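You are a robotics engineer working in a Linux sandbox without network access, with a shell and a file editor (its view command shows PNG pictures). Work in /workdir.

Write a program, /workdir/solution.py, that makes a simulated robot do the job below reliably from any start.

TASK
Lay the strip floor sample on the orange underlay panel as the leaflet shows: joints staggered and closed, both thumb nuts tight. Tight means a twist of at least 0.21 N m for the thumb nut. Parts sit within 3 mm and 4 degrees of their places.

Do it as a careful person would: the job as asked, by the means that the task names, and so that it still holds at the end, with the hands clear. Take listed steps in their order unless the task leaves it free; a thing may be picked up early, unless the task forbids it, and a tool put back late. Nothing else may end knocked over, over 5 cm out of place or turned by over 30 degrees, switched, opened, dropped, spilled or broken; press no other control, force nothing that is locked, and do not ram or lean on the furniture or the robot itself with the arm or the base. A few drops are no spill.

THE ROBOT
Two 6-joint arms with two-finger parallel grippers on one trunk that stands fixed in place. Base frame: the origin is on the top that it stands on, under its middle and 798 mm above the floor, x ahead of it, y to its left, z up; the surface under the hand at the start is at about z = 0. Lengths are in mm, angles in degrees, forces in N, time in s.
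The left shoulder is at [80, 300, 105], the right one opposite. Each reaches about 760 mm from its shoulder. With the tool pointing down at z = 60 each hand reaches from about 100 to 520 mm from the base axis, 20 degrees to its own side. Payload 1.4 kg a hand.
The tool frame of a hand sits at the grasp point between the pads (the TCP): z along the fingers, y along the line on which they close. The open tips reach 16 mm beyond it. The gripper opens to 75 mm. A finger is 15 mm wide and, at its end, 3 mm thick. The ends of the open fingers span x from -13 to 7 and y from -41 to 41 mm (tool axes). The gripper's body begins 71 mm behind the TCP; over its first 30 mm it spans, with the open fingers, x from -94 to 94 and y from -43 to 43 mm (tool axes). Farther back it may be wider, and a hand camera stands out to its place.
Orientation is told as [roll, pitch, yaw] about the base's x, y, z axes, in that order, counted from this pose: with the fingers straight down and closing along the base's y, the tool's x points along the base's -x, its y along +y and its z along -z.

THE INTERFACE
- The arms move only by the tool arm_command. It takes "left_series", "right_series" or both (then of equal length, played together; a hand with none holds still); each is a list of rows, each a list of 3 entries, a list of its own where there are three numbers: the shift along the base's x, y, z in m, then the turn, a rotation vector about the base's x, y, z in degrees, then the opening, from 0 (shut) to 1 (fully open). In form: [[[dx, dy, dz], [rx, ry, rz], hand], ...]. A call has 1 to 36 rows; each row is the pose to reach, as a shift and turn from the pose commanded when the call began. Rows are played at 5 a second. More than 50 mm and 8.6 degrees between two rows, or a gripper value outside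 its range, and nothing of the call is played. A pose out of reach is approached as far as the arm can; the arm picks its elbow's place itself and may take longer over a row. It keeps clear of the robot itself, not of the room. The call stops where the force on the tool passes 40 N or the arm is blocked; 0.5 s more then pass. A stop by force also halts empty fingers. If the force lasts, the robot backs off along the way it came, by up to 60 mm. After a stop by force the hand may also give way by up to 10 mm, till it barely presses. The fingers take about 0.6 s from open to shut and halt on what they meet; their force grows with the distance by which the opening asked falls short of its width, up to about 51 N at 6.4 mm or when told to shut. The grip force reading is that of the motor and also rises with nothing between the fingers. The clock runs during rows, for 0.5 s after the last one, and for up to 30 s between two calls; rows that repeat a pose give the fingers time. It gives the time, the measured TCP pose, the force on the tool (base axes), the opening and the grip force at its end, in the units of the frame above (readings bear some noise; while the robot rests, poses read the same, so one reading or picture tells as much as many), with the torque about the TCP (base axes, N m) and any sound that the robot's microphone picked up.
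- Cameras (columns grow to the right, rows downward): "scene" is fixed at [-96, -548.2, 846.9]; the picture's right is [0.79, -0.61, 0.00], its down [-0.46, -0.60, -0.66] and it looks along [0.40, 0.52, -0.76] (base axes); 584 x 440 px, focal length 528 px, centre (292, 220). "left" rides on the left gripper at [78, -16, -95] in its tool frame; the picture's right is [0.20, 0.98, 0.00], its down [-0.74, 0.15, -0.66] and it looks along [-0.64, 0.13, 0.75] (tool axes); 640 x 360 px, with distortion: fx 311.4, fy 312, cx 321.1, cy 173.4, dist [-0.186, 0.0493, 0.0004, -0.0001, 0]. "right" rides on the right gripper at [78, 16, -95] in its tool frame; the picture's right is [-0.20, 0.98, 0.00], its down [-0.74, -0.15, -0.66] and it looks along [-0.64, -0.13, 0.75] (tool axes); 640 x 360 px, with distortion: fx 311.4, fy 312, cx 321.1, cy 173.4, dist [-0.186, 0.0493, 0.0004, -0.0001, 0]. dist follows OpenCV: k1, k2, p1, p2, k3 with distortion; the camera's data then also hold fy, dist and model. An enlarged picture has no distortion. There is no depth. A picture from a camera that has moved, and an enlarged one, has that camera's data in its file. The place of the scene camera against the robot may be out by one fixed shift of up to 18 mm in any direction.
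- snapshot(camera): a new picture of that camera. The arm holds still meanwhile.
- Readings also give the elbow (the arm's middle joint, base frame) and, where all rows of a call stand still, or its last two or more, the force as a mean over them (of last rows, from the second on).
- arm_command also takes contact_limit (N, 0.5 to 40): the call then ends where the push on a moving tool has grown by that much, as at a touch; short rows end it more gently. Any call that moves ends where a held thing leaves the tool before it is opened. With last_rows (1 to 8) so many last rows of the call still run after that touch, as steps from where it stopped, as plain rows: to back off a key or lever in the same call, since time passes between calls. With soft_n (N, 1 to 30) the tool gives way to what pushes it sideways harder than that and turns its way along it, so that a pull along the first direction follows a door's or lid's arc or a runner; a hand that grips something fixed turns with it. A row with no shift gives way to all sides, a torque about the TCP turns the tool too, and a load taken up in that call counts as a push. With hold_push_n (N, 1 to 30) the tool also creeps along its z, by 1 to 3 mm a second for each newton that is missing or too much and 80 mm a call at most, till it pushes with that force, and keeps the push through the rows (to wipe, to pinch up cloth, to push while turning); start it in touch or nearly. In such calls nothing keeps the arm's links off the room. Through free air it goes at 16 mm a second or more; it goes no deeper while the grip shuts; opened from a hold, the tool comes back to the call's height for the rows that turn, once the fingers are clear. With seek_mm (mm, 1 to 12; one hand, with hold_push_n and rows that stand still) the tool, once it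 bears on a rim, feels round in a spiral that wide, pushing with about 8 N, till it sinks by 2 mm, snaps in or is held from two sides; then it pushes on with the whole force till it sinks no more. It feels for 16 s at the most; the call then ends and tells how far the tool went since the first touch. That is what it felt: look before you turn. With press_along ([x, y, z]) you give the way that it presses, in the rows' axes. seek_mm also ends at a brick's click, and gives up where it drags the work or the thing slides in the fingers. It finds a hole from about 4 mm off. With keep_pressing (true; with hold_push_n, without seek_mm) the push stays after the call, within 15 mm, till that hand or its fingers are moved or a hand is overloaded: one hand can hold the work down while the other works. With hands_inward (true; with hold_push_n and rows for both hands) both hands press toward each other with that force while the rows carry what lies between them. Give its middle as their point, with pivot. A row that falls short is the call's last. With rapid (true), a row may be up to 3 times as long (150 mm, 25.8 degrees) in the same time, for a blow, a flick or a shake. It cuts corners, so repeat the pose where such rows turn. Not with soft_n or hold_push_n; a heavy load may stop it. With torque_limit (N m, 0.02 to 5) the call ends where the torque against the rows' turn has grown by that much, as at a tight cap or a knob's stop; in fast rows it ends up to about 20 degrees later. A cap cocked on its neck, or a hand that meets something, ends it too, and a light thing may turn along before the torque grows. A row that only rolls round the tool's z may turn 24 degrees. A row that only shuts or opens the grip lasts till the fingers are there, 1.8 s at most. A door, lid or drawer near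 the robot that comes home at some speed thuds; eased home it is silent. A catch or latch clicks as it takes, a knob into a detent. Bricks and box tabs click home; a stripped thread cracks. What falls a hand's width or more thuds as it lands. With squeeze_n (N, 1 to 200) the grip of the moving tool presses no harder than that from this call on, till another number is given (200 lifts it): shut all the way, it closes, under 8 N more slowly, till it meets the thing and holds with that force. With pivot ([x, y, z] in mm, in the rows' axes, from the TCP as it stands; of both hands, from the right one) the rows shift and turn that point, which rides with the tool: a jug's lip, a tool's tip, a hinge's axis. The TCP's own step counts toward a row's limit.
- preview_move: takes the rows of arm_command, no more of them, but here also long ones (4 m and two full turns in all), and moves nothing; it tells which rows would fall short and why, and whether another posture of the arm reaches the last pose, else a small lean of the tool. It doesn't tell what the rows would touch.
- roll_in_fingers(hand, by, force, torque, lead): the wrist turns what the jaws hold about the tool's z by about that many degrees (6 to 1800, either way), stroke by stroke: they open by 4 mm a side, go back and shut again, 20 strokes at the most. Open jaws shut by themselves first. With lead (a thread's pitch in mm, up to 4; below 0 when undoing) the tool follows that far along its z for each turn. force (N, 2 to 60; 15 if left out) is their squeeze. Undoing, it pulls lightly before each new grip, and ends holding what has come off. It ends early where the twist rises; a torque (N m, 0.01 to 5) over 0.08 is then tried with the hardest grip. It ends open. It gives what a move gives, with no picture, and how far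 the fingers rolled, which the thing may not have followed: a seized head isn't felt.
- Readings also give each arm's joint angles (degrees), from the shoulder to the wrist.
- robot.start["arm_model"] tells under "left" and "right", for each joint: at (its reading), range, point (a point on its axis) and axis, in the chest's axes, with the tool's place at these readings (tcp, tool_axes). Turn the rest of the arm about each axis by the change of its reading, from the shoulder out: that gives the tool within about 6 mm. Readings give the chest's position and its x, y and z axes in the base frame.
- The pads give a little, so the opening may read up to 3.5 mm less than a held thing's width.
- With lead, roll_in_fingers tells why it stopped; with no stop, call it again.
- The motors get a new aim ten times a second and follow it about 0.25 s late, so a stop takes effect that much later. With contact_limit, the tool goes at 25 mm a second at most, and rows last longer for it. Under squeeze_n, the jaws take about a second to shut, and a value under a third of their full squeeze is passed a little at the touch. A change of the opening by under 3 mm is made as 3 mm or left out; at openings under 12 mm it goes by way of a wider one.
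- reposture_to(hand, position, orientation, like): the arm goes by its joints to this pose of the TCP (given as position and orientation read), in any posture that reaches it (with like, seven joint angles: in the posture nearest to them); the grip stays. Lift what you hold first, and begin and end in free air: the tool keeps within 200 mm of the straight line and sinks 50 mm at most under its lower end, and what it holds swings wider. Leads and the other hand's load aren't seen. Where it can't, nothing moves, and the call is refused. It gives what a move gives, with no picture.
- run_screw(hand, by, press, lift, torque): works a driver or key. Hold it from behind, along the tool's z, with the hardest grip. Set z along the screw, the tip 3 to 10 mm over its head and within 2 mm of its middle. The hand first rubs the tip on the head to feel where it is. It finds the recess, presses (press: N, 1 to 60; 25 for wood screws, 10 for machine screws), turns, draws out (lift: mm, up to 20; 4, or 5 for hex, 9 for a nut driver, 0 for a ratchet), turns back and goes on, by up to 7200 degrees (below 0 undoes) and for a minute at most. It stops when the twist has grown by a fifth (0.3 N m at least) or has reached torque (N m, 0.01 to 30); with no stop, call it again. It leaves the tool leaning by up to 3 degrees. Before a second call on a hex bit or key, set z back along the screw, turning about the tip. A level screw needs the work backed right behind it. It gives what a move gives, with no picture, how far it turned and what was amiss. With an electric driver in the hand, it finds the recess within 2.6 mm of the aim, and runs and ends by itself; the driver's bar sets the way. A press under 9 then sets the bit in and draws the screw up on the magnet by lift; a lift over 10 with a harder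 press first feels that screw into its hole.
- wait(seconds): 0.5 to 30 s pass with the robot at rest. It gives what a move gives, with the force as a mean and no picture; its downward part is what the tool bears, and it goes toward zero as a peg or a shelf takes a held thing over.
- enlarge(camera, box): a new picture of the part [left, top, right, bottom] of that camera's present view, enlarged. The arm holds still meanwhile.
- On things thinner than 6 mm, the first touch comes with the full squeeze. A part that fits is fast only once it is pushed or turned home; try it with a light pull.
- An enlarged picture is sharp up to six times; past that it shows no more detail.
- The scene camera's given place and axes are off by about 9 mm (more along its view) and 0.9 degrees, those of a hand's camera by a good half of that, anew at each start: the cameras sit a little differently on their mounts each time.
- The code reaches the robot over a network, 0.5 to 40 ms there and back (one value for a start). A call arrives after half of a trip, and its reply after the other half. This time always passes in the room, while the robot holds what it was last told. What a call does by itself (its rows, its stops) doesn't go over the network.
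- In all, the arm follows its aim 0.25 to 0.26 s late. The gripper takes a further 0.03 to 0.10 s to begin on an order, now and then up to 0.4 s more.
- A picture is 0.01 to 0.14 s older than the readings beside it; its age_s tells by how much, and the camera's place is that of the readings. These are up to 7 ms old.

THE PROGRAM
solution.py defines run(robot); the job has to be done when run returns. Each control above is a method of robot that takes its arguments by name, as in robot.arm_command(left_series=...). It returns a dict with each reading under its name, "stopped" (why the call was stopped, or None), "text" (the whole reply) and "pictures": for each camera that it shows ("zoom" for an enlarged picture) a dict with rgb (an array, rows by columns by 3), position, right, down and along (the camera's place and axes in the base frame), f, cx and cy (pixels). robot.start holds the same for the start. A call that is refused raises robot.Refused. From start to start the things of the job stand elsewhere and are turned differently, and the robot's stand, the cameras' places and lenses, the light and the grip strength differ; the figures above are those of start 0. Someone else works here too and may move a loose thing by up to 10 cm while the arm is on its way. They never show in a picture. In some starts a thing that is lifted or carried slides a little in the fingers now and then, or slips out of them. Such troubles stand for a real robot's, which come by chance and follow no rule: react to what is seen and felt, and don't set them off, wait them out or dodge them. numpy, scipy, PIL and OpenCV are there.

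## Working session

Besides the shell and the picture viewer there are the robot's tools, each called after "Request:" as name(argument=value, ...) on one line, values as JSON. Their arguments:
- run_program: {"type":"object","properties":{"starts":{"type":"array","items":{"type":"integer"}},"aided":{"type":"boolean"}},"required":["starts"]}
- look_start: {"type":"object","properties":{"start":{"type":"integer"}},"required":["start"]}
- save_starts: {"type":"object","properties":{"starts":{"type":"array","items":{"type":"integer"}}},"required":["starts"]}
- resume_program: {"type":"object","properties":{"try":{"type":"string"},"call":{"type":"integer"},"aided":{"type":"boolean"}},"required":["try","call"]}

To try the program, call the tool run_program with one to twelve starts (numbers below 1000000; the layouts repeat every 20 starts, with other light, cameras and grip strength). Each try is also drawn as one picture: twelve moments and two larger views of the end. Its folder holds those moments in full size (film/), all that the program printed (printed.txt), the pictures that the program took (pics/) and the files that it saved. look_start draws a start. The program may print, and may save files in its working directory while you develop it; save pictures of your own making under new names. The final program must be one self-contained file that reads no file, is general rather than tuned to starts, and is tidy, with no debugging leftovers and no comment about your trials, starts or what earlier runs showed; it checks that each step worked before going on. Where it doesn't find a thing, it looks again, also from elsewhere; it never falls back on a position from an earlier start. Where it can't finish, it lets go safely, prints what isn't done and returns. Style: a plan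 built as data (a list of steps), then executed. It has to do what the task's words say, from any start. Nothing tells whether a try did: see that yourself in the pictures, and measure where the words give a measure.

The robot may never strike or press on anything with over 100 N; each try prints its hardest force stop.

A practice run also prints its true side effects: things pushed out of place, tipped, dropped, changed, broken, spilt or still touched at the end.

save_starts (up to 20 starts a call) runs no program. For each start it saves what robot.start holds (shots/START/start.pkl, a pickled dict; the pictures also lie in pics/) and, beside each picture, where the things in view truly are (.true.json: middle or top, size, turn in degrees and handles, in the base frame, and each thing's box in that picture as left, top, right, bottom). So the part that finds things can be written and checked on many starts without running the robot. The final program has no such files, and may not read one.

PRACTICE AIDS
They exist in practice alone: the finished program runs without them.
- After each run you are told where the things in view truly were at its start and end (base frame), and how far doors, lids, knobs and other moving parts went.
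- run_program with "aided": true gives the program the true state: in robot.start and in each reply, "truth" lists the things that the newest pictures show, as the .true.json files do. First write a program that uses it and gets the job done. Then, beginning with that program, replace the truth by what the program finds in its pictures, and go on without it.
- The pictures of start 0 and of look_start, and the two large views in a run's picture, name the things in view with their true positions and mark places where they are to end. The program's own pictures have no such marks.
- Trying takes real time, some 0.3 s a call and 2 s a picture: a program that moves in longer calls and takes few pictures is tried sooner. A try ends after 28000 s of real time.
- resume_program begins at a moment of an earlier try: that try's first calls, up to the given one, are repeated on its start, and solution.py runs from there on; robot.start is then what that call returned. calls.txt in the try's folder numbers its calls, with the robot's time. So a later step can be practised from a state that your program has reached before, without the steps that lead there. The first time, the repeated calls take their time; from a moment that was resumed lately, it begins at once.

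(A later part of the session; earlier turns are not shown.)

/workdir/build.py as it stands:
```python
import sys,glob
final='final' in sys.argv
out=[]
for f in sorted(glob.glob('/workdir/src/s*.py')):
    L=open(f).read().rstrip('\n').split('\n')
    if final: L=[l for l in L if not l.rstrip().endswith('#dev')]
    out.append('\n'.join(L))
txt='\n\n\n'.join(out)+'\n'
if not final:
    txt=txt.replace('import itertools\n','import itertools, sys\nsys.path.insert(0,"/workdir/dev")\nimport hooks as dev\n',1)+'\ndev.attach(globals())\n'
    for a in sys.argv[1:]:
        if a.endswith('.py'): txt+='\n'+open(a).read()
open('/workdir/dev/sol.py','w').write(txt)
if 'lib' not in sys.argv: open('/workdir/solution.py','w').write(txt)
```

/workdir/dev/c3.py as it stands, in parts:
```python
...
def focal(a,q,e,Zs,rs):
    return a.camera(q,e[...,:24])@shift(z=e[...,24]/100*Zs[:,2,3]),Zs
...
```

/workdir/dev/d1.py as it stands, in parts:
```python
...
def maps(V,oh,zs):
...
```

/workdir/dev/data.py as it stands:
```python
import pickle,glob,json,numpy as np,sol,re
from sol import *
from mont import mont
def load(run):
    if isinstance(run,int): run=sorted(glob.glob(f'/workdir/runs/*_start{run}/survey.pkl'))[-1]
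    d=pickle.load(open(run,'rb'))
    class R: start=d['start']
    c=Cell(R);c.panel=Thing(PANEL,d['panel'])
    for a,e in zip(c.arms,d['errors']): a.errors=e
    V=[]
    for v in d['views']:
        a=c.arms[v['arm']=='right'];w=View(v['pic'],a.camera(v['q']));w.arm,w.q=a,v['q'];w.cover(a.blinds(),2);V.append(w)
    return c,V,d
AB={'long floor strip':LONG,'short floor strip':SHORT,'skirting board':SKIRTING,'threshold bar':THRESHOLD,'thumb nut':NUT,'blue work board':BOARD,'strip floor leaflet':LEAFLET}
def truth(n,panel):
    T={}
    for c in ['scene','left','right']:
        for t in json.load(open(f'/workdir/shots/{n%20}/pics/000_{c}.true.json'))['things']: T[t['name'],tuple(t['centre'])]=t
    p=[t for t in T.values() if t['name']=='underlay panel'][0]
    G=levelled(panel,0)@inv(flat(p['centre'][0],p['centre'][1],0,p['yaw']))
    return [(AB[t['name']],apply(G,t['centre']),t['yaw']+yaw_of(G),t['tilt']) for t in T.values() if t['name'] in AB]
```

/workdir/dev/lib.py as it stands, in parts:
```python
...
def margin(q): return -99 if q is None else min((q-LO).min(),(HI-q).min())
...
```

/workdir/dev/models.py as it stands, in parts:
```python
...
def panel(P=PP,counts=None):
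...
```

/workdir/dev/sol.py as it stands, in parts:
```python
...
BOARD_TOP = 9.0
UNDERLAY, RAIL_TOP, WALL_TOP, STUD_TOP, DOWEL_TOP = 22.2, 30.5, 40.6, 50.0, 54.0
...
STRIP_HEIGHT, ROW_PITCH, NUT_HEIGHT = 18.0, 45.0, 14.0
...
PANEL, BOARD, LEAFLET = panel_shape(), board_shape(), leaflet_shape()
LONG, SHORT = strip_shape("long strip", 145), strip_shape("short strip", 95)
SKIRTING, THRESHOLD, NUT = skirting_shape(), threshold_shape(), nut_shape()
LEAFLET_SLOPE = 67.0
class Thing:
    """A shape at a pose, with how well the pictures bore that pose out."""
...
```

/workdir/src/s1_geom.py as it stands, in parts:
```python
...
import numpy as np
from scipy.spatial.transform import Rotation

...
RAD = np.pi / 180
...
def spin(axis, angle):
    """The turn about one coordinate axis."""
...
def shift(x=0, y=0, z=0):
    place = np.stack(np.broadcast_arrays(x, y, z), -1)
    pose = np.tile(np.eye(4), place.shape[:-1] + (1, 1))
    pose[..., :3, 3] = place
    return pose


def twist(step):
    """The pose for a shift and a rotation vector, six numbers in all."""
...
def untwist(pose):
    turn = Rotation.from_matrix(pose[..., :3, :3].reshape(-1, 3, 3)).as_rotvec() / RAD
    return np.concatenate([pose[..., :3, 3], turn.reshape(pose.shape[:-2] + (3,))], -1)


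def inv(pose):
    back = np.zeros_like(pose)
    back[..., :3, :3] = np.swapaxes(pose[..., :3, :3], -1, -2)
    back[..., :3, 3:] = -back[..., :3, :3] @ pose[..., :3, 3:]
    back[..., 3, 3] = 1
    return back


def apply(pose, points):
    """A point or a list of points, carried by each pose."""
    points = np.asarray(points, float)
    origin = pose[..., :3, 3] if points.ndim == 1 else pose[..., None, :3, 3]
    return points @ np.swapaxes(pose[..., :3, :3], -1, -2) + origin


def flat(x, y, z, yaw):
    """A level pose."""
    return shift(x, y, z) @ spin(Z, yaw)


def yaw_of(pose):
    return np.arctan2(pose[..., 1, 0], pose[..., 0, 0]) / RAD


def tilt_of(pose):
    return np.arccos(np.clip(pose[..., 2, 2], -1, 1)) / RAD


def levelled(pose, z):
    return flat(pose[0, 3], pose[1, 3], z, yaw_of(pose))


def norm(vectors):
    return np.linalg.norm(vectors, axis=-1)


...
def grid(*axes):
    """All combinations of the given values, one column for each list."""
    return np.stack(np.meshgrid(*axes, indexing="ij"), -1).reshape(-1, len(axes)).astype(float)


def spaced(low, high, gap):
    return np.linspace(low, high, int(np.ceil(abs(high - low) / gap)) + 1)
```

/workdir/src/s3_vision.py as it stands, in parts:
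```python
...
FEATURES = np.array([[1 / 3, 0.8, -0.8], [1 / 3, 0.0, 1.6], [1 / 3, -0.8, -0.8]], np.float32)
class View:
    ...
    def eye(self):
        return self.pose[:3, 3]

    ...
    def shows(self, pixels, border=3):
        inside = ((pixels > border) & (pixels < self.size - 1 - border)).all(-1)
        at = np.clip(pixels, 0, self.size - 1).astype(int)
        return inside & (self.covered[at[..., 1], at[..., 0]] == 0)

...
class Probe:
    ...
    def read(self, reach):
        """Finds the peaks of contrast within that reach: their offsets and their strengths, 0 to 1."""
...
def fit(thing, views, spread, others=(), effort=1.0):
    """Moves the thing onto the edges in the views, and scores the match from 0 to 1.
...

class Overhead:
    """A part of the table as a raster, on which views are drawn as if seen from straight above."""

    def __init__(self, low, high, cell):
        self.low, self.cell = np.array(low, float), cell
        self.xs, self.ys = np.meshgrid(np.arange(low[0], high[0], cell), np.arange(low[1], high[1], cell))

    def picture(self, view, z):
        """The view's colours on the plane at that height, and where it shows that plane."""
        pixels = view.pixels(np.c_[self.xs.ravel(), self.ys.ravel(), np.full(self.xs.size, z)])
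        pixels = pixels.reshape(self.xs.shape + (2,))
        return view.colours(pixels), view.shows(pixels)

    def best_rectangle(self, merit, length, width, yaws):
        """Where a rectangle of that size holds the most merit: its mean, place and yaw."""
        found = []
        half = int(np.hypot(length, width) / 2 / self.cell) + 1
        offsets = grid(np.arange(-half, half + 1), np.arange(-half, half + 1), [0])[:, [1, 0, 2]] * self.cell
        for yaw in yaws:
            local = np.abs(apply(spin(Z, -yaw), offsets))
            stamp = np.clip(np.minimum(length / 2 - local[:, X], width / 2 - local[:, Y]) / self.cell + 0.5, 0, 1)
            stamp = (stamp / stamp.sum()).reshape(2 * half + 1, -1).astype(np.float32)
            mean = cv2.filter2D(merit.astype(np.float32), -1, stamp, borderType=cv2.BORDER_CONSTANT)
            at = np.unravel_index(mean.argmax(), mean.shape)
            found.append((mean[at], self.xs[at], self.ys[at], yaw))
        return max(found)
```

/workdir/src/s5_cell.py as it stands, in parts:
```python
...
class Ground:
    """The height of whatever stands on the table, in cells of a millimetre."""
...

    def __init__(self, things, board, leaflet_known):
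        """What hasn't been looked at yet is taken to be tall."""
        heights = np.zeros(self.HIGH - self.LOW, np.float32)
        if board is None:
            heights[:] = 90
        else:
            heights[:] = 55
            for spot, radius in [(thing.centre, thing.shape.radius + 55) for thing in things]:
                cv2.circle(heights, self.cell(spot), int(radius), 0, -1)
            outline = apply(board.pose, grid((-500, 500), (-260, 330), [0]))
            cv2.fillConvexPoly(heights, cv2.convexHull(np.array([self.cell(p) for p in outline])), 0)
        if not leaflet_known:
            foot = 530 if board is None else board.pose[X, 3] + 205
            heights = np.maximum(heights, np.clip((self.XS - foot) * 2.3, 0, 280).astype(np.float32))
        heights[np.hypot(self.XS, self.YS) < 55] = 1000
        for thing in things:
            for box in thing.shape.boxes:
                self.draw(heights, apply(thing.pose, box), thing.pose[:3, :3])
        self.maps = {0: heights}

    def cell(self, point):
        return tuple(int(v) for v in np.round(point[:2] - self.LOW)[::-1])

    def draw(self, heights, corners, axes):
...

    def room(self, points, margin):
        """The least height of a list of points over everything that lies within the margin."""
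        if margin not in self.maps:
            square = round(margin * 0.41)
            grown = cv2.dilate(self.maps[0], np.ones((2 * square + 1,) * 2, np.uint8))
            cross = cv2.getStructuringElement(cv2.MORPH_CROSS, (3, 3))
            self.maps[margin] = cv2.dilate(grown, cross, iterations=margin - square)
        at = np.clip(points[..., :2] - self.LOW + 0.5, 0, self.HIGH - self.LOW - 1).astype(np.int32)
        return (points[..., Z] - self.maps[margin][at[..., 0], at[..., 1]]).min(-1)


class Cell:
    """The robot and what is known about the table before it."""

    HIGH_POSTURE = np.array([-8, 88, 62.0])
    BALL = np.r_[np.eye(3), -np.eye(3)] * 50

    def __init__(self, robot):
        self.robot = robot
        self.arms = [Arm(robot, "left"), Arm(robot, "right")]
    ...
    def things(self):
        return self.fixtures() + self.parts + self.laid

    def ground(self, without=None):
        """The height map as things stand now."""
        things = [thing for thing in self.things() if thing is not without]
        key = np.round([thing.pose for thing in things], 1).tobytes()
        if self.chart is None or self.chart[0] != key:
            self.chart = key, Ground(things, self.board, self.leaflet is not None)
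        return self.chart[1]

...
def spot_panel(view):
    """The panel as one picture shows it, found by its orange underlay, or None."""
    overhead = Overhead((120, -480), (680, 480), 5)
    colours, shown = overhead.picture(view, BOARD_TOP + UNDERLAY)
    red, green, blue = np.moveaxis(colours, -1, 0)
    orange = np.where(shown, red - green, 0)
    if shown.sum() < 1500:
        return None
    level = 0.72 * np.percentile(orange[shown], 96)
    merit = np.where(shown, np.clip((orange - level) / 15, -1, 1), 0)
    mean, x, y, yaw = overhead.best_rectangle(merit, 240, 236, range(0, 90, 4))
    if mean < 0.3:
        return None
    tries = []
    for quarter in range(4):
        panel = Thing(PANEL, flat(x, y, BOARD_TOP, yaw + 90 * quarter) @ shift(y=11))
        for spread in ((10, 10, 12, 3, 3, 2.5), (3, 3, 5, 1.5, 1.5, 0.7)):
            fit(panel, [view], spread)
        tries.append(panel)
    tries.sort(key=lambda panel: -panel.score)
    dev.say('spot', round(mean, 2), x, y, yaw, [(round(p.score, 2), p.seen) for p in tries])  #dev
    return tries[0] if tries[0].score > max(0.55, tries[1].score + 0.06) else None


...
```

```bash
cd /workdir/src; export OMP_NUM_THREADS=1 OPENBLAS_NUM_THREADS=1; python3 - <<'E'
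s=open('s3_vision.py').read()
a=s.index("class Overhead:")
s=s[:a]+'''def level_spread(pose, across, up, tilt, yaw):
    """The covariance, in a thing's own frame, for deviations that are given in the table's axes."""
    axes = np.kron(np.eye(2), pose[:3, :3])
    return axes.T @ np.diag(np.array([across, across, up, tilt, tilt, yaw], float) ** 2) @ axes


def best_views(thing, views, count):
    """The views that show the thing best."""
    def worth(view):
        ray = view.eye - thing.centre
        shown = view.shows(view.pixels(apply(thing.pose, thing.shape.points[::5]))).mean()
        return shown * view.focal[0] * np.sqrt(max(ray[Z], 0) / norm(ray)) / norm(ray)

    ranked = sorted(((worth(view), number) for number, view in enumerate(views)), reverse=True)
    return [views[number] for value, number in ranked[:count] if value > 0.08]


class Overhead:
    """A part of the table as a raster, on which views are drawn as if seen from straight above."""

    def __init__(self, low, high, cell):
        self.low, self.cell = np.array(low[:2], float), cell
        self.xs, self.ys = np.meshgrid(np.arange(low[0], high[0], cell), np.arange(low[1], high[1], cell))

    def points(self, z):
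        return np.stack([self.xs, self.ys, np.full(self.xs.shape, z)], -1)

    def picture(self, view, z):
        """The view's colours on the plane at that height, and where it shows that plane."""
        pixels = view.pixels(self.points(z))
        return view.colours(pixels), view.shows(pixels)

    def layers(self, views, z):
        """For each view the window of the raster that it sees steeply, its colours and their weights."""
        for view in views:
            height = view.eye[Z] - z
            low = np.maximum((view.eye[:2] - 1.2 * height - self.low) / self.cell, 0).astype(int)
            high = np.maximum((view.eye[:2] + 1.2 * height - self.low) / self.cell, 0).astype(int)
            window = np.s_[low[1]:high[1], low[0]:high[0]]
            points = self.points(z)[window]
            if min(points.shape) >= 3:
                pixels, distance = view.pixels(points), norm(points - view.eye)
                shown = cv2.erode(view.shows(pixels).astype(np.uint8), np.ones((3, 3)))
                yield window, view.colours(pixels), shown * (height / distance) ** 3 * np.minimum(400 / distance, 1.3) ** 2

    def chroma(self, views, z):
        """The shares of red, green and blue on the plane at that height; nan where nothing shows it."""
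        total, weights = np.zeros(self.xs.shape + (3,)), np.zeros(self.xs.shape)
        for window, colours, weight in self.layers(views, z):
            total[window] += weight[..., None] * (colours + 5) / (colours.sum(-1, keepdims=True) + 15)
            weights[window] += weight
        return total / np.where(weights > 0.02, weights, np.nan)[..., None]

    def edges(self, views, heights):
        """The edges on which the views agree at one of the heights, as strength times exp(2i angle)."""
        best = np.zeros(self.xs.shape, complex)
        for z in heights:
            total, weights = np.zeros(self.xs.shape, complex), np.full(self.xs.shape, 0.25)
            for window, colours, weight in self.layers(views, z):
                features = colours @ FEATURES
                slopes = cv2.Sobel(features, -1, 1, 0) + 1j * cv2.Sobel(features, -1, 0, 1)
                tensor = (slopes ** 2).sum(-1) / (4 * features[..., 0] + 100) ** 2
                total[window] += weight * tensor / (np.abs(tensor) + 0.15 ** 2)
                weights[window] += weight
            best = np.where(np.abs(total / weights) > np.abs(best), total / weights, best)
        return best

    def under(self, thing, margin):
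        """The cells under a level thing."""
        local = np.abs(apply(inv(thing.pose), self.points(0)) - thing.shape.centre)[..., :2]
        return (local < (thing.shape.high - thing.shape.centre)[:2] + margin).all(-1)

    def stamp(self, size, yaw):
        """For the cells round the middle of a rectangle, how far they lie beyond its ends and its sides."""
        steps = np.arange(-int(np.hypot(*size) / 2 / self.cell) - 2, int(np.hypot(*size) / 2 / self.cell) + 3) * self.cell
        local = apply(spin(Z, -yaw), np.stack([*np.meshgrid(steps, steps), np.zeros((len(steps),) * 2)], -1))
        return np.abs(local[..., X]) - size[0] / 2, np.abs(local[..., Y]) - size[1] / 2

    def mean(self, values, weights):
        return cv2.filter2D(values.astype(np.float32), -1, (weights / weights.sum()).astype(np.float32),
                            borderType=cv2.BORDER_CONSTANT)

    def filled(self, merit, size, yaw):
        """The mean merit within a rectangle round each cell."""
        return self.mean(merit, np.clip(0.5 - np.maximum(*self.stamp(size, yaw)) / self.cell, 0, 1))

    def outlined(self, edges, size, yaw):
        """How well the edges draw a rectangle round each cell."""
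        ends, sides = self.stamp(size, yaw)
        across = (edges * np.exp(-2j * yaw * RAD)).real
        return (0.4 * self.mean(across, np.exp(-(ends / 1.8) ** 2) * (sides < 0))
                - 0.6 * self.mean(across, np.exp(-(sides / 2.2) ** 2) * (ends < 0)))

    def peaks(self, rating, yaws, count=1, apart=25):
        """The best places and yaws by a rating that gives a map for each yaw: rows of merit, x, y, yaw."""
        best, turned = np.full(self.xs.shape, -9.0), np.zeros(self.xs.shape)
        for yaw in yaws:
            merit = rating(yaw)
            turned, best = np.where(merit > best, yaw, turned), np.maximum(best, merit)
        found = []
        for _ in range(count):
            at = np.unravel_index(best.argmax(), best.shape)
            found.append((best[at], self.xs[at], self.ys[at], turned[at]))
            best[np.hypot(self.xs - self.xs[at], self.ys - self.ys[at]) < apart] = -9
        return found
'''
open('s3_vision.py','w').write(s)
s=open('s5_cell.py').read()
s=s.replace("mean, x, y, yaw = overhead.best_rectangle(merit, 240, 236, range(0, 90, 4))","(mean, x, y, yaw), = overhead.peaks(lambda yaw: overhead.filled(merit, (240, 236), yaw), range(0, 90, 4))")
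open('s5_cell.py','w').write(s)
s=open('s1_geom.py').read()
s=s.replace("from scipy.spatial","from scipy.optimize import linprog\nfrom scipy.spatial")
s=s.replace("""    origin = pose[..., :3, 3] if points.ndim == 1 else pose[..., None, :3, 3]
""","""    origin = pose[..., :3, 3] if points.ndim == 1 else pose[..., None, :3, 3]
""")
open('s1_geom.py','w').write(s)
E
cat > s6_find.py <<'E'
# ---------------------------------------------------------------- finding things

# How each part may lie, the rectangle that it then shows from above, and whether it stands tall.
UPRIGHT = np.eye(4)
ON_ITS_BACK = shift(0, -25, 11) @ spin(X, -90)
ON_ITS_FACE = shift(0, 25, 11) @ spin(X, 90)
LOOKS = [(LONG, [UPRIGHT], (145, 46), False), (SHORT, [UPRIGHT], (95, 46), False),
         (THRESHOLD, [UPRIGHT], (240, 47), False), (SKIRTING, [ON_ITS_BACK, ON_ITS_FACE], (240, 49), False),
         (SKIRTING, [UPRIGHT], (240, 20), True)]
STOCK = {LONG: 4, SHORT: 4, SKIRTING: 1, THRESHOLD: 1, NUT: 2}


def find_board(cell, views):
    """The blue board under the panel."""
    middle = cell.panel.centre
    overhead = Overhead(middle - (420, 620, 0), middle + (420, 620, 0), 8)
    chroma = overhead.chroma(views, BOARD_TOP)
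    blueness = chroma[..., 2] - chroma[..., 0]
    wood, blue = np.nanpercentile(blueness, (35, 93))
    merit = np.nan_to_num(np.clip(((blueness - wood) / (blue - wood) - 0.75) * 5, -0.4, 1))
    merit[overhead.under(cell.panel, 0)] = 1
    (_, x, y, yaw), = overhead.peaks(lambda yaw: overhead.filled(merit, (760, 380), yaw), range(-180, 0, 2))
    board = Thing(BOARD, flat(x, y, 0, yaw))
    fit(board, best_views(board, views, 12), (10, 10, 0.5, 0.05, 0.05, 1.5), [cell.panel])
    dev.say('board', round(board.score, 2), board.pose[:3, 3], yaw_of(board.pose))  #dev
    board.pose = levelled(board.pose, 0)
    return board if board.score > 0.45 else None


def find_leaflet(cell, views):
    """The leaflet that leans behind the board."""
    tries = []
    for along, yaw in itertools.product((-70, -25, 25, 70), (-5, 5)):
        leaflet = Thing(LEAFLET, cell.board.pose @ flat(along, 253, 0, yaw) @ spin(X, LEAFLET_SLOPE))
        seeing = best_views(leaflet, views, 7)
        for across, turn in ((18, 3.5), (4, 1)):
            fit(leaflet, seeing, level_spread(leaflet.pose, across, 1, 0.5, turn), [cell.panel], 0.6)
        tries.append(leaflet)
    leaflet = max(tries, key=lambda leaflet: leaflet.score)
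    dev.say('leaflet', np.array([t.score for t in tries]), leaflet.pose[:3, 3], yaw_of(leaflet.pose))  #dev
    return leaflet if leaflet.score > 0.55 else None


def resting_poses(ground, size, x, y, yaw):
    """The poses in which a flat bottom of that size may rest on the ground about there."""
    spots = grid(spaced(2 - size[0] / 2, size[0] / 2 - 2, 4), spaced(2 - size[1] / 2, size[1] / 2 - 2, 4), [0])
    heights = np.round(ground.heights(apply(flat(x, y, 0, yaw), spots)))
    if np.ptp(heights) < 2:
        return [flat(x, y, heights.max(), yaw)]
    poses = []
    for u, v in ((0, 0), (5, 0), (-5, 0), (0, 5), (0, -5)):
        plane = linprog((u, v, 1), -np.c_[spots[:, :2], np.ones(len(spots))], -heights, bounds=(None, None)).x
        pose = flat(x, y, plane[2], yaw) @ twist(np.r_[0, 0, 0, np.arctan([plane[1], -plane[0]]) / RAD, 0])
        if tilt_of(pose) < 30 and all(norm(untwist(inv(pose) @ other)[3:]) > 3.5 for other in poses):
            poses.append(pose)
    return poses


def nut_poses(ground, x, y):
    """The poses in which a nut may rest about there: upright, or leaning on a step."""
    ring = apply(spin(Z, np.arange(0, 360, 15)), (17, 0, 0))
    heights = ground.heights(ring + (x, y, 0))
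    poses = [flat(x, y, z, 0) for z in {round(heights.min()), round(heights.max())}]
    if np.ptp(heights) > 2:
        uphill = (ring * (heights - heights.mean())[:, None]).sum(0)
        for lean, rise in ((13, 9), (28, 11), (46, 12)):
            pose = flat(x, y, heights.min() + rise, np.arctan2(uphill[Y], uphill[X]) / RAD)
            poses.append(pose @ spin(Y, -lean) @ shift(z=-NUT_HEIGHT / 2))
    return poses


def best_fit(shape, poses, views, others):
    """The best match that the shape makes when it starts from each of these poses."""
    tries = [Thing(shape, pose) for pose in poses]
    views = best_views(tries[0], views, 6) if tries else []
    for thing in tries:
        tilt = 5 if shape is NUT else 0.4 + 2 * (np.abs(thing.pose[Z, :3]).max() < 0.9995)
        fit(thing, views, level_spread(thing.pose, 2.2, 1, tilt, 2), others, 0.25)
    return max(tries, key=lambda thing: thing.score, default=Thing(shape, np.eye(4)))


def overlap(thing, other):
    """Whether two things claim the same space."""
    for a, b in ((thing, other), (other, thing)):
        inner = grid(*(spaced(low + 5, high - 5, 9) for low, high in zip(a.shape.low, a.shape.high)))
        local = apply(inv(b.pose) @ a.pose, inner)
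        if ((local > b.shape.low) & (local < b.shape.high)).all(1).any():
            return True
    return False


def find_parts(cell, views, wanted, low, high):
    """Looks between two corners for the parts that are wanted, a count for each shape."""
    overhead = Overhead(low, high, 2)
    known = cell.things()
    ground = Ground([cell.panel, cell.board] + cell.laid, bare=True)
    free = ground.heights(overhead.points(0))
    floors = [0, BOARD_TOP] if not cell.laid and not cell.parts else [0, BOARD_TOP, BOARD_TOP + UNDERLAY, BOARD_TOP + UNDERLAY + 18]
    candidates, edge_maps = [], {}
    for shape, ways, size, tall in LOOKS:
        if wanted.get(shape):
            if tall not in edge_maps:
                rises = (37, 41, 45, 50) if tall else (18, 22)
                heights = sorted({4 * round((floor + rise) / 4 + 0.01) - 1 for floor in floors for rise in rises})
                edge_maps[tall] = overhead.edges(views, heights)
            peaks = overhead.peaks(lambda yaw: overhead.outlined(edge_maps[tall], size, yaw), range(0, 180, 3),
                                   4 + 3 * wanted[shape], 22)
            for merit, x, y, yaw in peaks:
                if merit > 0.2:
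                    poses = [pose @ spin(Z, turn) @ way for pose in resting_poses(ground, size, x, y, yaw)
                             for turn in (0, 180) for way in ways]
                    candidates.append(best_fit(shape, poses, views, known))
                    candidates[-1].merit = merit
    if wanted.get(NUT):
        chroma = overhead.chroma(views, 17)
        yellowness = np.nan_to_num(3 * chroma[..., 1] - 1)
        ring = np.hypot(*(side + 20 for side in overhead.stamp((40, 40), 0)))
        rating = overhead.mean(yellowness, ring < 13) - overhead.mean(yellowness, (ring > 18) & (ring < 24))
        for merit, x, y, _ in overhead.peaks(lambda _: rating, [0], 8, 22):
            candidates.append(best_fit(NUT, nut_poses(ground, x, y), views, known))
            candidates[-1].merit = merit
    return candidates
E
python3 - <<'E'
s=open('s5_cell.py').read()
a=s.index("    def __init__(self, things, board, leaflet_known):");b=s.index("    def cell(self, point):")
s=s[:a]+'''    def __init__(self, things, bare=False):
        """Unless the ground is bare, what hasn't been looked at is taken to be tall."""
        heights = np.zeros(self.HIGH - self.LOW, np.float32)
        if not bare:
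            self.assume(heights, things)
        for thing in things:
            for box in thing.shape.boxes:
                self.draw(heights, apply(thing.pose, box), thing.pose[:3, :3])
        self.maps = {0: heights}

    def assume(self, heights, things):
        known = {thing.shape: thing for thing in things}
        if BOARD not in known or len(things) < 6:
            heights[:] = 90
        else:
            heights[:] = 55
            for thing in things:
                if thing.shape not in (BOARD, LEAFLET):
                    cv2.circle(heights, self.cell(thing.centre), int(thing.shape.radius + 55), 0, -1)
            outline = apply(known[BOARD].pose, grid((-500, 500), (-260, 330), [0]))
            cv2.fillConvexPoly(heights, cv2.convexHull(np.array([self.cell(p) for p in outline])), 0)
        if LEAFLET not in known:
            foot = known[BOARD].pose[X, 3] + 205 if BOARD in known else 530
            np.maximum(heights, np.clip((self.XS - foot) * 2.3, 0, 280), out=heights, casting="unsafe")
        heights[np.hypot(self.XS, self.YS) < 55] = 1000

'''+s[b:]
a=s.index("    def room(self, points, margin):");b=s.index("class Cell:")
s=s[:a]+'''    def heights(self, points, margin=0):
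        """The height of the tallest thing within the margin of each point."""
        if margin not in self.maps:
            square = round(margin * 0.41)
            grown = cv2.dilate(self.maps[0], np.ones((2 * square + 1,) * 2, np.uint8))
            cross = cv2.getStructuringElement(cv2.MORPH_CROSS, (3, 3))
            self.maps[margin] = cv2.dilate(grown, cross, iterations=margin - square)
        at = np.clip(points[..., :2] - self.LOW + 0.5, 0, self.HIGH - self.LOW - 1).astype(np.int32)
        return self.maps[margin][at[..., 0], at[..., 1]]

    def room(self, points, margin):
        """The least height of a list of points over everything that lies within the margin."""
        return (points[..., Z] - self.heights(points, margin)).min(-1)


'''+s[b:]
s=s.replace("Ground(things, self.board, self.leaflet is not None)","Ground(things)")
open('s5_cell.py','w').write(s)
E
cd ..; python3 build.py lib; cd dev; cat > d2.py <<'E'
from data import *
import time,sys
dev.say=lambda *a: 0
for n in map(int,sys.argv[1:]):
    c,V,d=load(n);t=time.time();T=truth(n,c.panel.pose)
    c.board=find_board(c,V);c.leaflet=find_leaflet(c,V);t1=time.time()-t
    tb=[x for x in T if x[0] is BOARD][0];tl=[x for x in T if x[0] is LEAFLET]
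    print(n,'board',c.board.score.round(2),(c.board.pose[:2,3]-tb[1][:2]).round(1),'leaf',c.leaflet and (c.leaflet.score.round(2),tl and (apply(levelled(c.leaflet.pose,0),(0,96.5,0))-tl[0][1])[:2].round()))
    m=c.board.centre
    C=find_parts(c,V,STOCK,m-(330,560,0),m+(380,560,0));print('  time',round(t1,1),round(time.time()-t,1))
    for sh in STOCK:
        o=[]
        for x in sorted([x for x in C if x.shape is sh],key=lambda x:-x.score)[:STOCK[sh]+3]:
            tt=min([y for y in T if y[0] is sh],key=lambda y:norm(y[1]-x.centre));e=norm(tt[1]-x.centre)
            dy=(yaw_of(x.pose)-tt[2]+180)%360-180
            o.append(f"{x.score:.2f}/{x.merit:.2f}"+(f"[{e:.0f}mm {dy:.0f}d t{tilt_of(x.pose):.0f}/{tt[3]}]" if e<8 else f"x{e:.0f}"))
        print('  ',sh.name[:5],*o)
E
python3 d2.py 100 101 114
```

```text
100 board 0.72 [-0.5  2.1] leaf (np.float64(0.76), array([ 1., -0.]))
  time 1.4 21.0
   long  0.78/0.74[1mm -0d t0/0] 0.78/0.77[1mm -0d t0/0] 0.75/0.71[2mm 0d t0/0] 0.74/0.75[2mm -0d t0/0] 0.65/0.49x31 0.65/0.51x26 0.64/0.49x26
   short 0.80/0.73[2mm 0d t0/0] 0.73/0.72[2mm -0d t0/0] 0.72/0.71[2mm -0d t1/0] 0.71/0.69[3mm -0d t9/8] 0.70/0.62x390 0.70/0.61x479 0.70/0.60x348
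   skirt 0.68/0.46x760 0.59/0.49x115 0.55/0.49x157 0.50/0.46x364
   thres 0.80/0.47[3mm -0d t15/15] 0.46/0.49x648 0.42/0.48x651 0.33/0.46x341
   thumb 0.80/0.13[1mm -96d t1/0] 0.72/0.09[2mm -153d t48/47] 0.45/0.04x269 0.42/0.04x241 0.37/0.05x353
101 board 0.77 [-1.2  1. ] leaf (np.float64(0.68), array([ 1., -0.]))
  time 1.3 18.4
   long  0.80/0.72[1mm 0d t0/0] 0.79/0.78[1mm -0d t0/0] 0.76/0.75[2mm 0d t1/0] 0.70/0.67[1mm -0d t13/14] 0.67/0.44x22 0.66/0.48x26 0.64/0.48x27
   short 0.74/0.66[2mm 0d t0/0] 0.73/0.63[1mm 1d t10/10] 0.73/0.59[3mm 1d t16/15] 0.73/0.61x481 0.73/0.55x554 0.72/0.59x503 0.70/0.61x448
   skirt 0.69/0.46x80 0.63/0.52x744 0.62/0.46x117 0.50/0.62x362
   thres 0.72/0.52[2mm -0d t4/4] 0.50/0.46x679 0.50/0.45x647 0.38/0.51x403
   thumb 0.84/0.09[2mm 172d t1/0] 0.80/0.17[1mm 32d t10/12] 0.33/0.08x368 0.32/0.08x345 0.30/0.07x324
114 board 0.84 [-0.7  0.6] leaf (np.float64(0.73), array([-0.,  0.]))
  time 1.3 18.2
   long  0.81/0.71[1mm 0d t1/0] 0.81/0.69[1mm 0d t1/0] 0.80/0.73[2mm 0d t0/0] 0.78/0.72[1mm 0d t0/0] 0.66/0.49x28 0.65/0.45x28 0.64/0.51x450
   short 0.81/0.79[1mm 0d t0/0] 0.79/0.79[1mm -0d t0/0] 0.79/0.74[1mm 0d t0/0] 0.79/0.61[1mm -0d t11/9] 0.77/0.61x369 0.75/0.62x394 0.73/0.54x473
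   skirt 0.69/0.68x744 0.65/0.67[2mm -180d t90/90] 0.63/0.52x153 0.54/0.50x172
   thres 0.77/0.68[1mm 0d t0/0] 0.53/0.54x608 0.49/0.64x744 0.48/0.49x600
   thumb 0.82/0.14[1mm -167d t13/14] 0.72/0.15[1mm -39d t13/13] 0.39/0.07x207 0.38/0.07x231 0.38/0.08x246
```

```bash
cd /workdir; ls; wc -l src/*.py dev/*.py; cat build.py; cat src/s1*.py src/s2*.py
```

```text
build.py
dev
pics
runs
shots
solution.py
src
start0
tab.py
   121 src/s1_geom.py
   159 src/s2_shapes.py
   301 src/s3_vision.py
   171 src/s4_arm.py
   392 src/s5_cell.py
   122 src/s6_find.py
    14 dev/c1.py
    40 dev/c2.py
    28 dev/c3.py
    20 dev/c4.py
    24 dev/calib.py
    25 dev/d1.py
    17 dev/d2.py
    21 dev/data.py
    41 dev/f1.py
    41 dev/f2.py
    23 dev/fake.py
    22 dev/hooks.py
    18 dev/k1.py
    34 dev/k2.py
   114 dev/lib.py
    23 dev/models.py
    11 dev/mont.py
    15 dev/recal.py
    18 dev/rect.py
  1280 dev/sol.py
    11 dev/t1.py
    40 dev/t2.py
    22 dev/t3.py
    10 dev/t4.py
    23 dev/t5.py
    15 dev/t6.py
    21 dev/t7.py
    16 dev/t8.py
   134 dev/vis.py
    12 dev/x_survey.py
  3399 total
import sys,glob
final='final' in sys.argv
out=[]
for f in sorted(glob.glob('/workdir/src/s*.py')):
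    L=open(f).read().rstrip('\n').split('\n')
    if final: L=[l for l in L if not l.rstrip().endswith('#dev')]
    out.append('\n'.join(L))
txt='\n\n\n'.join(out)+'\n'
if not final:
    txt=txt.replace('import itertools\n','import itertools, sys\nsys.path.insert(0,"/workdir/dev")\nimport hooks as dev\n',1)+'\ndev.attach(globals())\n'
    for a in sys.argv[1:]:
        if a.endswith('.py'): txt+='\n'+open(a).read()
open('/workdir/dev/sol.py','w').write(txt)
if 'lib' not in sys.argv: open('/workdir/solution.py','w').write(txt)
"""Lays the strip floor sample: eight strips, the skirting, the threshold bar and two thumb nuts.

The hand cameras find the panel, which then serves as the target that calibrates both arms.
Every part is found by fitting its edges to pictures, is measured again in the hand, and is
looked at once more where it ends. Lengths are in mm and angles in degrees; a pose is a 4 x 4
matrix, and most functions take whole arrays of poses.
"""
import collections
import itertools

import cv2
import numpy as np
from scipy.optimize import linprog
from scipy.spatial.transform import Rotation


class Trouble(Exception):
    """A step did not work; it may be tried again."""


# ---------------------------------------------------------------- poses

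RAD = np.pi / 180
X, Y, Z = 0, 1, 2


def spin(axis, angle):
    """The turn about one coordinate axis."""
    angle = np.asarray(angle, float) * RAD
    i, j = (axis + 1) % 3, (axis + 2) % 3
    pose = np.zeros(angle.shape + (4, 4))
    pose[..., axis, axis] = pose[..., 3, 3] = 1
    pose[..., i, i] = pose[..., j, j] = np.cos(angle)
    pose[..., j, i] = np.sin(angle)
    pose[..., i, j] = -pose[..., j, i]
    return pose


def shift(x=0, y=0, z=0):
    place = np.stack(np.broadcast_arrays(x, y, z), -1)
    pose = np.tile(np.eye(4), place.shape[:-1] + (1, 1))
    pose[..., :3, 3] = place
    return pose


def twist(step):
    """The pose for a shift and a rotation vector, six numbers in all."""
    step = np.array(step, float)
    pose = shift(step[..., 0], step[..., 1], step[..., 2])
    turn = Rotation.from_rotvec(step[..., 3:].reshape(-1, 3) * RAD).as_matrix()
    pose[..., :3, :3] = turn.reshape(step.shape[:-1] + (3, 3))
    return pose


def untwist(pose):
    turn = Rotation.from_matrix(pose[..., :3, :3].reshape(-1, 3, 3)).as_rotvec() / RAD
    return np.concatenate([pose[..., :3, 3], turn.reshape(pose.shape[:-2] + (3,))], -1)


def inv(pose):
    back = np.zeros_like(pose)
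    back[..., :3, :3] = np.swapaxes(pose[..., :3, :3], -1, -2)
    back[..., :3, 3:] = -back[..., :3, :3] @ pose[..., :3, 3:]
    back[..., 3, 3] = 1
    return back


def apply(pose, points):
    """A point or a list of points, carried by each pose."""
    points = np.asarray(points, float)
    origin = pose[..., :3, 3] if points.ndim == 1 else pose[..., None, :3, 3]
    return points @ np.swapaxes(pose[..., :3, :3], -1, -2) + origin


def flat(x, y, z, yaw):
    """A level pose."""
    return shift(x, y, z) @ spin(Z, yaw)


def yaw_of(pose):
    return np.arctan2(pose[..., 1, 0], pose[..., 0, 0]) / RAD


def tilt_of(pose):
    return np.arccos(np.clip(pose[..., 2, 2], -1, 1)) / RAD


def levelled(pose, z):
    return flat(pose[0, 3], pose[1, 3], z, yaw_of(pose))


def norm(vectors):
    return np.linalg.norm(vectors, axis=-1)


def unit(vectors):
    return vectors / np.maximum(norm(vectors), 1e-9)[..., None]


def between(start, end):
    """The shift and the turn, both in the outer axes, that lead from one pose to another."""
    step = untwist(end @ inv(start))
    step[..., :3] = end[..., :3, 3] - start[..., :3, 3]
    return step


def stepped(pose, step):
    """The pose after a shift and a turn about its own origin, both in the outer axes."""
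    step = np.asarray(step, float)
    after = twist(step) @ pose
    after[..., :3, 3] = pose[..., :3, 3] + step[..., :3]
    return after


def grid(*axes):
    """All combinations of the given values, one column for each list."""
    return np.stack(np.meshgrid(*axes, indexing="ij"), -1).reshape(-1, len(axes)).astype(float)


def spaced(low, high, gap):
    return np.linspace(low, high, int(np.ceil(abs(high - low) / gap)) + 1)
# ---------------------------------------------------------------- the things of the job
# The panel's frame lies under its middle, with y toward its wall. A part's frame lies under its
# middle too, with the same axes as the panel once the part is laid.

BOARD_TOP = 9.0
UNDERLAY, RAIL_TOP, WALL_TOP, STUD_TOP, DOWEL_TOP = 22.2, 30.5, 40.6, 50.0, 54.0
RAIL_X, WALL_Y = 121.0, 105.6
STUD_X, STUD_Y, DOWEL_X, DOWEL_Y = 90.0, -100.7, 80.0, 114.4
STRIP_HEIGHT, ROW_PITCH, NUT_HEIGHT = 18.0, 45.0, 14.0


class Shape:
    """A rigid model: points on edges for fitting, faces that hide, and boxes to keep clear of."""

    def __init__(self, name, gap):
        self.name, self.gap = name, gap
        self.edges, self.faces, self.boxes = [], [], []

    def edge(self, start, end, normal, other_normal, outline_only=False):
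        self.edges.append((start, end, normal, other_normal, outline_only))

    def prism(self, profile, low, high, axis=X, round_=False, ends=(True, True), skip=()):
        """An anticlockwise profile drawn out along an axis; skip lists corners that don't show."""
        def place(point, along):
            return np.roll([along, point[0], point[1]], axis).astype(float)

        profile = np.array(profile, float)
        sides = np.roll(profile, -1, 0) - profile
        normals = [place(unit(np.array([side[1], -side[0]])), 0) for side in sides]
        forward = place((0, 0), 1)
        for i, (corner, side) in enumerate(zip(profile, sides)):
            if i not in skip:
                self.edge(place(corner, low), place(corner, high), normals[i - 1], normals[i], round_)
            for shown, along, normal in zip(ends, (low, high), (-forward, forward)):
                if shown:
                    self.edge(place(corner, along), place(corner + side, along), normals[i], normal)
            self.faces.append((place(corner, low), place(side, 0), forward * (high - low)))
        return self

    def rod(self, x, y, radius, low, high, sides=12, **options):
        angles = (np.arange(sides) + 0.5) * 2 * np.pi / sides
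        profile = np.c_[x + radius * np.cos(angles), y + radius * np.sin(angles)]
        return self.prism(profile, low, high, Z, True, **options)

    def ring(self, x, y, radius, z, sides=12):
        """The rim of a hole or of a pin's end."""
        angles = np.arange(sides + 1) * 2 * np.pi / sides
        points = np.c_[x + radius * np.cos(angles), y + radius * np.sin(angles), np.full(sides + 1, z)]
        for start, end in zip(points, points[1:]):
            self.edge(start, end, (0, 0, 1), (0, 0, 1))
        return self

    def box(self, xs, ys, zs):
        self.boxes.append(grid(xs, ys, zs))
        return self

    def done(self):
        start, end, first, second, outline_only = (np.array(column) for column in zip(*self.edges))
        counts = np.maximum(1, np.round(norm(end - start) / self.gap)).astype(int)
        edge = np.repeat(np.arange(len(counts)), counts)
        share = np.concatenate([(np.arange(count) + 0.5) / count for count in counts])
        self.points = start[edge] + (end - start)[edge] * share[:, None]
        self.steps = ((end - start) / counts[:, None])[edge]
        self.normals = np.stack([first[edge], second[edge]]).astype(float)
        self.outline_only = outline_only[edge]
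        self.faces = np.array(self.faces)
        corners = np.concatenate(self.boxes)
        self.low, self.high = corners.min(0), corners.max(0)
        self.corners = grid(*zip(self.low, self.high))
        self.centre = (self.low + self.high) / 2
        self.radius = norm(self.high - self.centre)
        return self


def panel_shape():
    shape = Shape("panel", 7)
    x, y = 131.0, 127.5
    shape.prism([(-y, 0), (y, 0), (y, UNDERLAY), (-y, UNDERLAY)], -x, x)
    shape.edges = [edge for edge in shape.edges if min(edge[0][Z], edge[1][Z]) < 1]
    shape.edge((-RAIL_X, -y, UNDERLAY), (RAIL_X, -y, UNDERLAY), (0, 0, 1), (0, -1, 0))
    shape.edge((-RAIL_X, -y, 18), (RAIL_X, -y, 18), (0, -1, 0), (0, -1, 0))
    shape.prism([(WALL_Y, UNDERLAY), (y, UNDERLAY), (y, WALL_TOP), (WALL_Y, WALL_TOP)], -x, x, skip=[1])
    shape.edges = [edge for edge in shape.edges
                   if not (edge[0][Z] == edge[1][Z] == UNDERLAY and edge[0][X] == edge[1][X])]
    shape.box((-x, x), (-y, y), (0, UNDERLAY)).box((-x, x), (WALL_Y, y), (0, WALL_TOP))
    for side in (-1, 1):
        a, b = sorted((side * (RAIL_X + 0.3), side * x))
        shape.prism([(UNDERLAY, a), (RAIL_TOP, a), (RAIL_TOP, b), (UNDERLAY, b)], -y, WALL_Y, Y,
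                    ends=(True, False), skip=[3 if side > 0 else 0])
        shape.box((a, b), (-y, y), (0, RAIL_TOP))
        for px, py, radius, foot, top in ((side * STUD_X, STUD_Y, 4, STUD_TOP - 11, STUD_TOP),
                                          (side * DOWEL_X, DOWEL_Y, 3, WALL_TOP, DOWEL_TOP)):
            shape.rod(px, py, radius, foot, top - 1.4, ends=(False, False)).ring(px, py, radius - 1.2, top, 8)
            shape.box((px - radius, px + radius), (py - radius, py + radius), (0, top))
    return shape.done()


def strip_shape(name, length):
    x = length / 2
    profile = [(-20, 0), (25, 0), (25, 5.8), (19, 5.8), (19, 12.2), (25, 12.2), (25, 18), (-20, 18),
               (-20, 11.6), (-25, 11.3), (-25, 6.7), (-20, 6.4)]
    shape = Shape(name, 6).prism(profile, -x, x)
    return shape.box((-x, x), (-20, 25), (0, 18)).box((-x, x), (-25, -20), (6.4, 11.6)).done()


def skirting_shape():
    profile = [(-11, 0), (11, 0), (11, 50), (3, 50), (-1, 44), (-8, 41), (-11, 36.2)]
    return Shape("skirting", 7).prism(profile, -120, 120).box((-120, 120), (-11, 11), (0, 50)).done()


def threshold_shape():
    profile = [(-24.5, 0), (19, 0), (19, 12.8), (24.5, 12.8), (24.5, 18), (-14.2, 18), (-24.5, 10.2)]
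    shape = Shape("threshold bar", 7).prism(profile, -120, 120)
    shape.ring(-STUD_X, 0, 4.75, 18).ring(STUD_X, 0, 4.75, 18)
    return shape.box((-120, 120), (-24.5, 24.5), (0, 18)).done()


def nut_shape():
    shape = Shape("thumb nut", 4).rod(0, 0, 14.8, 5, NUT_HEIGHT, 24).rod(0, 0, 8, 0, 5, 16, ends=(True, False))
    return shape.ring(0, 0, 4.25, NUT_HEIGHT).box((-15, 15), (-15, 15), (0, NUT_HEIGHT)).done()


def board_shape():
    profile = [(-190, 0), (190, 0), (190, BOARD_TOP), (-190, BOARD_TOP)]
    shape = Shape("board", 14).prism(profile, -380, 380, skip=[0, 1])
    return shape.box((-380, 380), (-190, 190), (0, BOARD_TOP)).done()


def leaflet_shape():
    """The leaflet in its own plane: the frame lies on its lower edge, with y up along its face."""
    shape = Shape("leaflet", 12).prism([(0, -1), (288, -1), (288, 0), (0, 0)], -210, 210, skip=[0, 1])
    return shape.box((-210, 210), (0, 288), (-1, 0)).done()


PANEL, BOARD, LEAFLET = panel_shape(), board_shape(), leaflet_shape()
LONG, SHORT = strip_shape("long strip", 145), strip_shape("short strip", 95)
SKIRTING, THRESHOLD, NUT = skirting_shape(), threshold_shape(), nut_shape()
LEAFLET_SLOPE = 67.0


class Thing:
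    """A shape at a pose, with how well the pictures bore that pose out."""

    def __init__(self, shape, pose, score=0.0):
        self.shape, self.pose, self.score = shape, pose, score

    @property
    def centre(self):
        return apply(self.pose, self.shape.centre)

    @property
    def corners(self):
        return apply(self.pose, self.shape.corners)

    @property
    def faces(self):
        faces = self.shape.faces @ self.pose[:3, :3].T
        faces[:, 0] += self.pose[:3, 3]
        return faces
```

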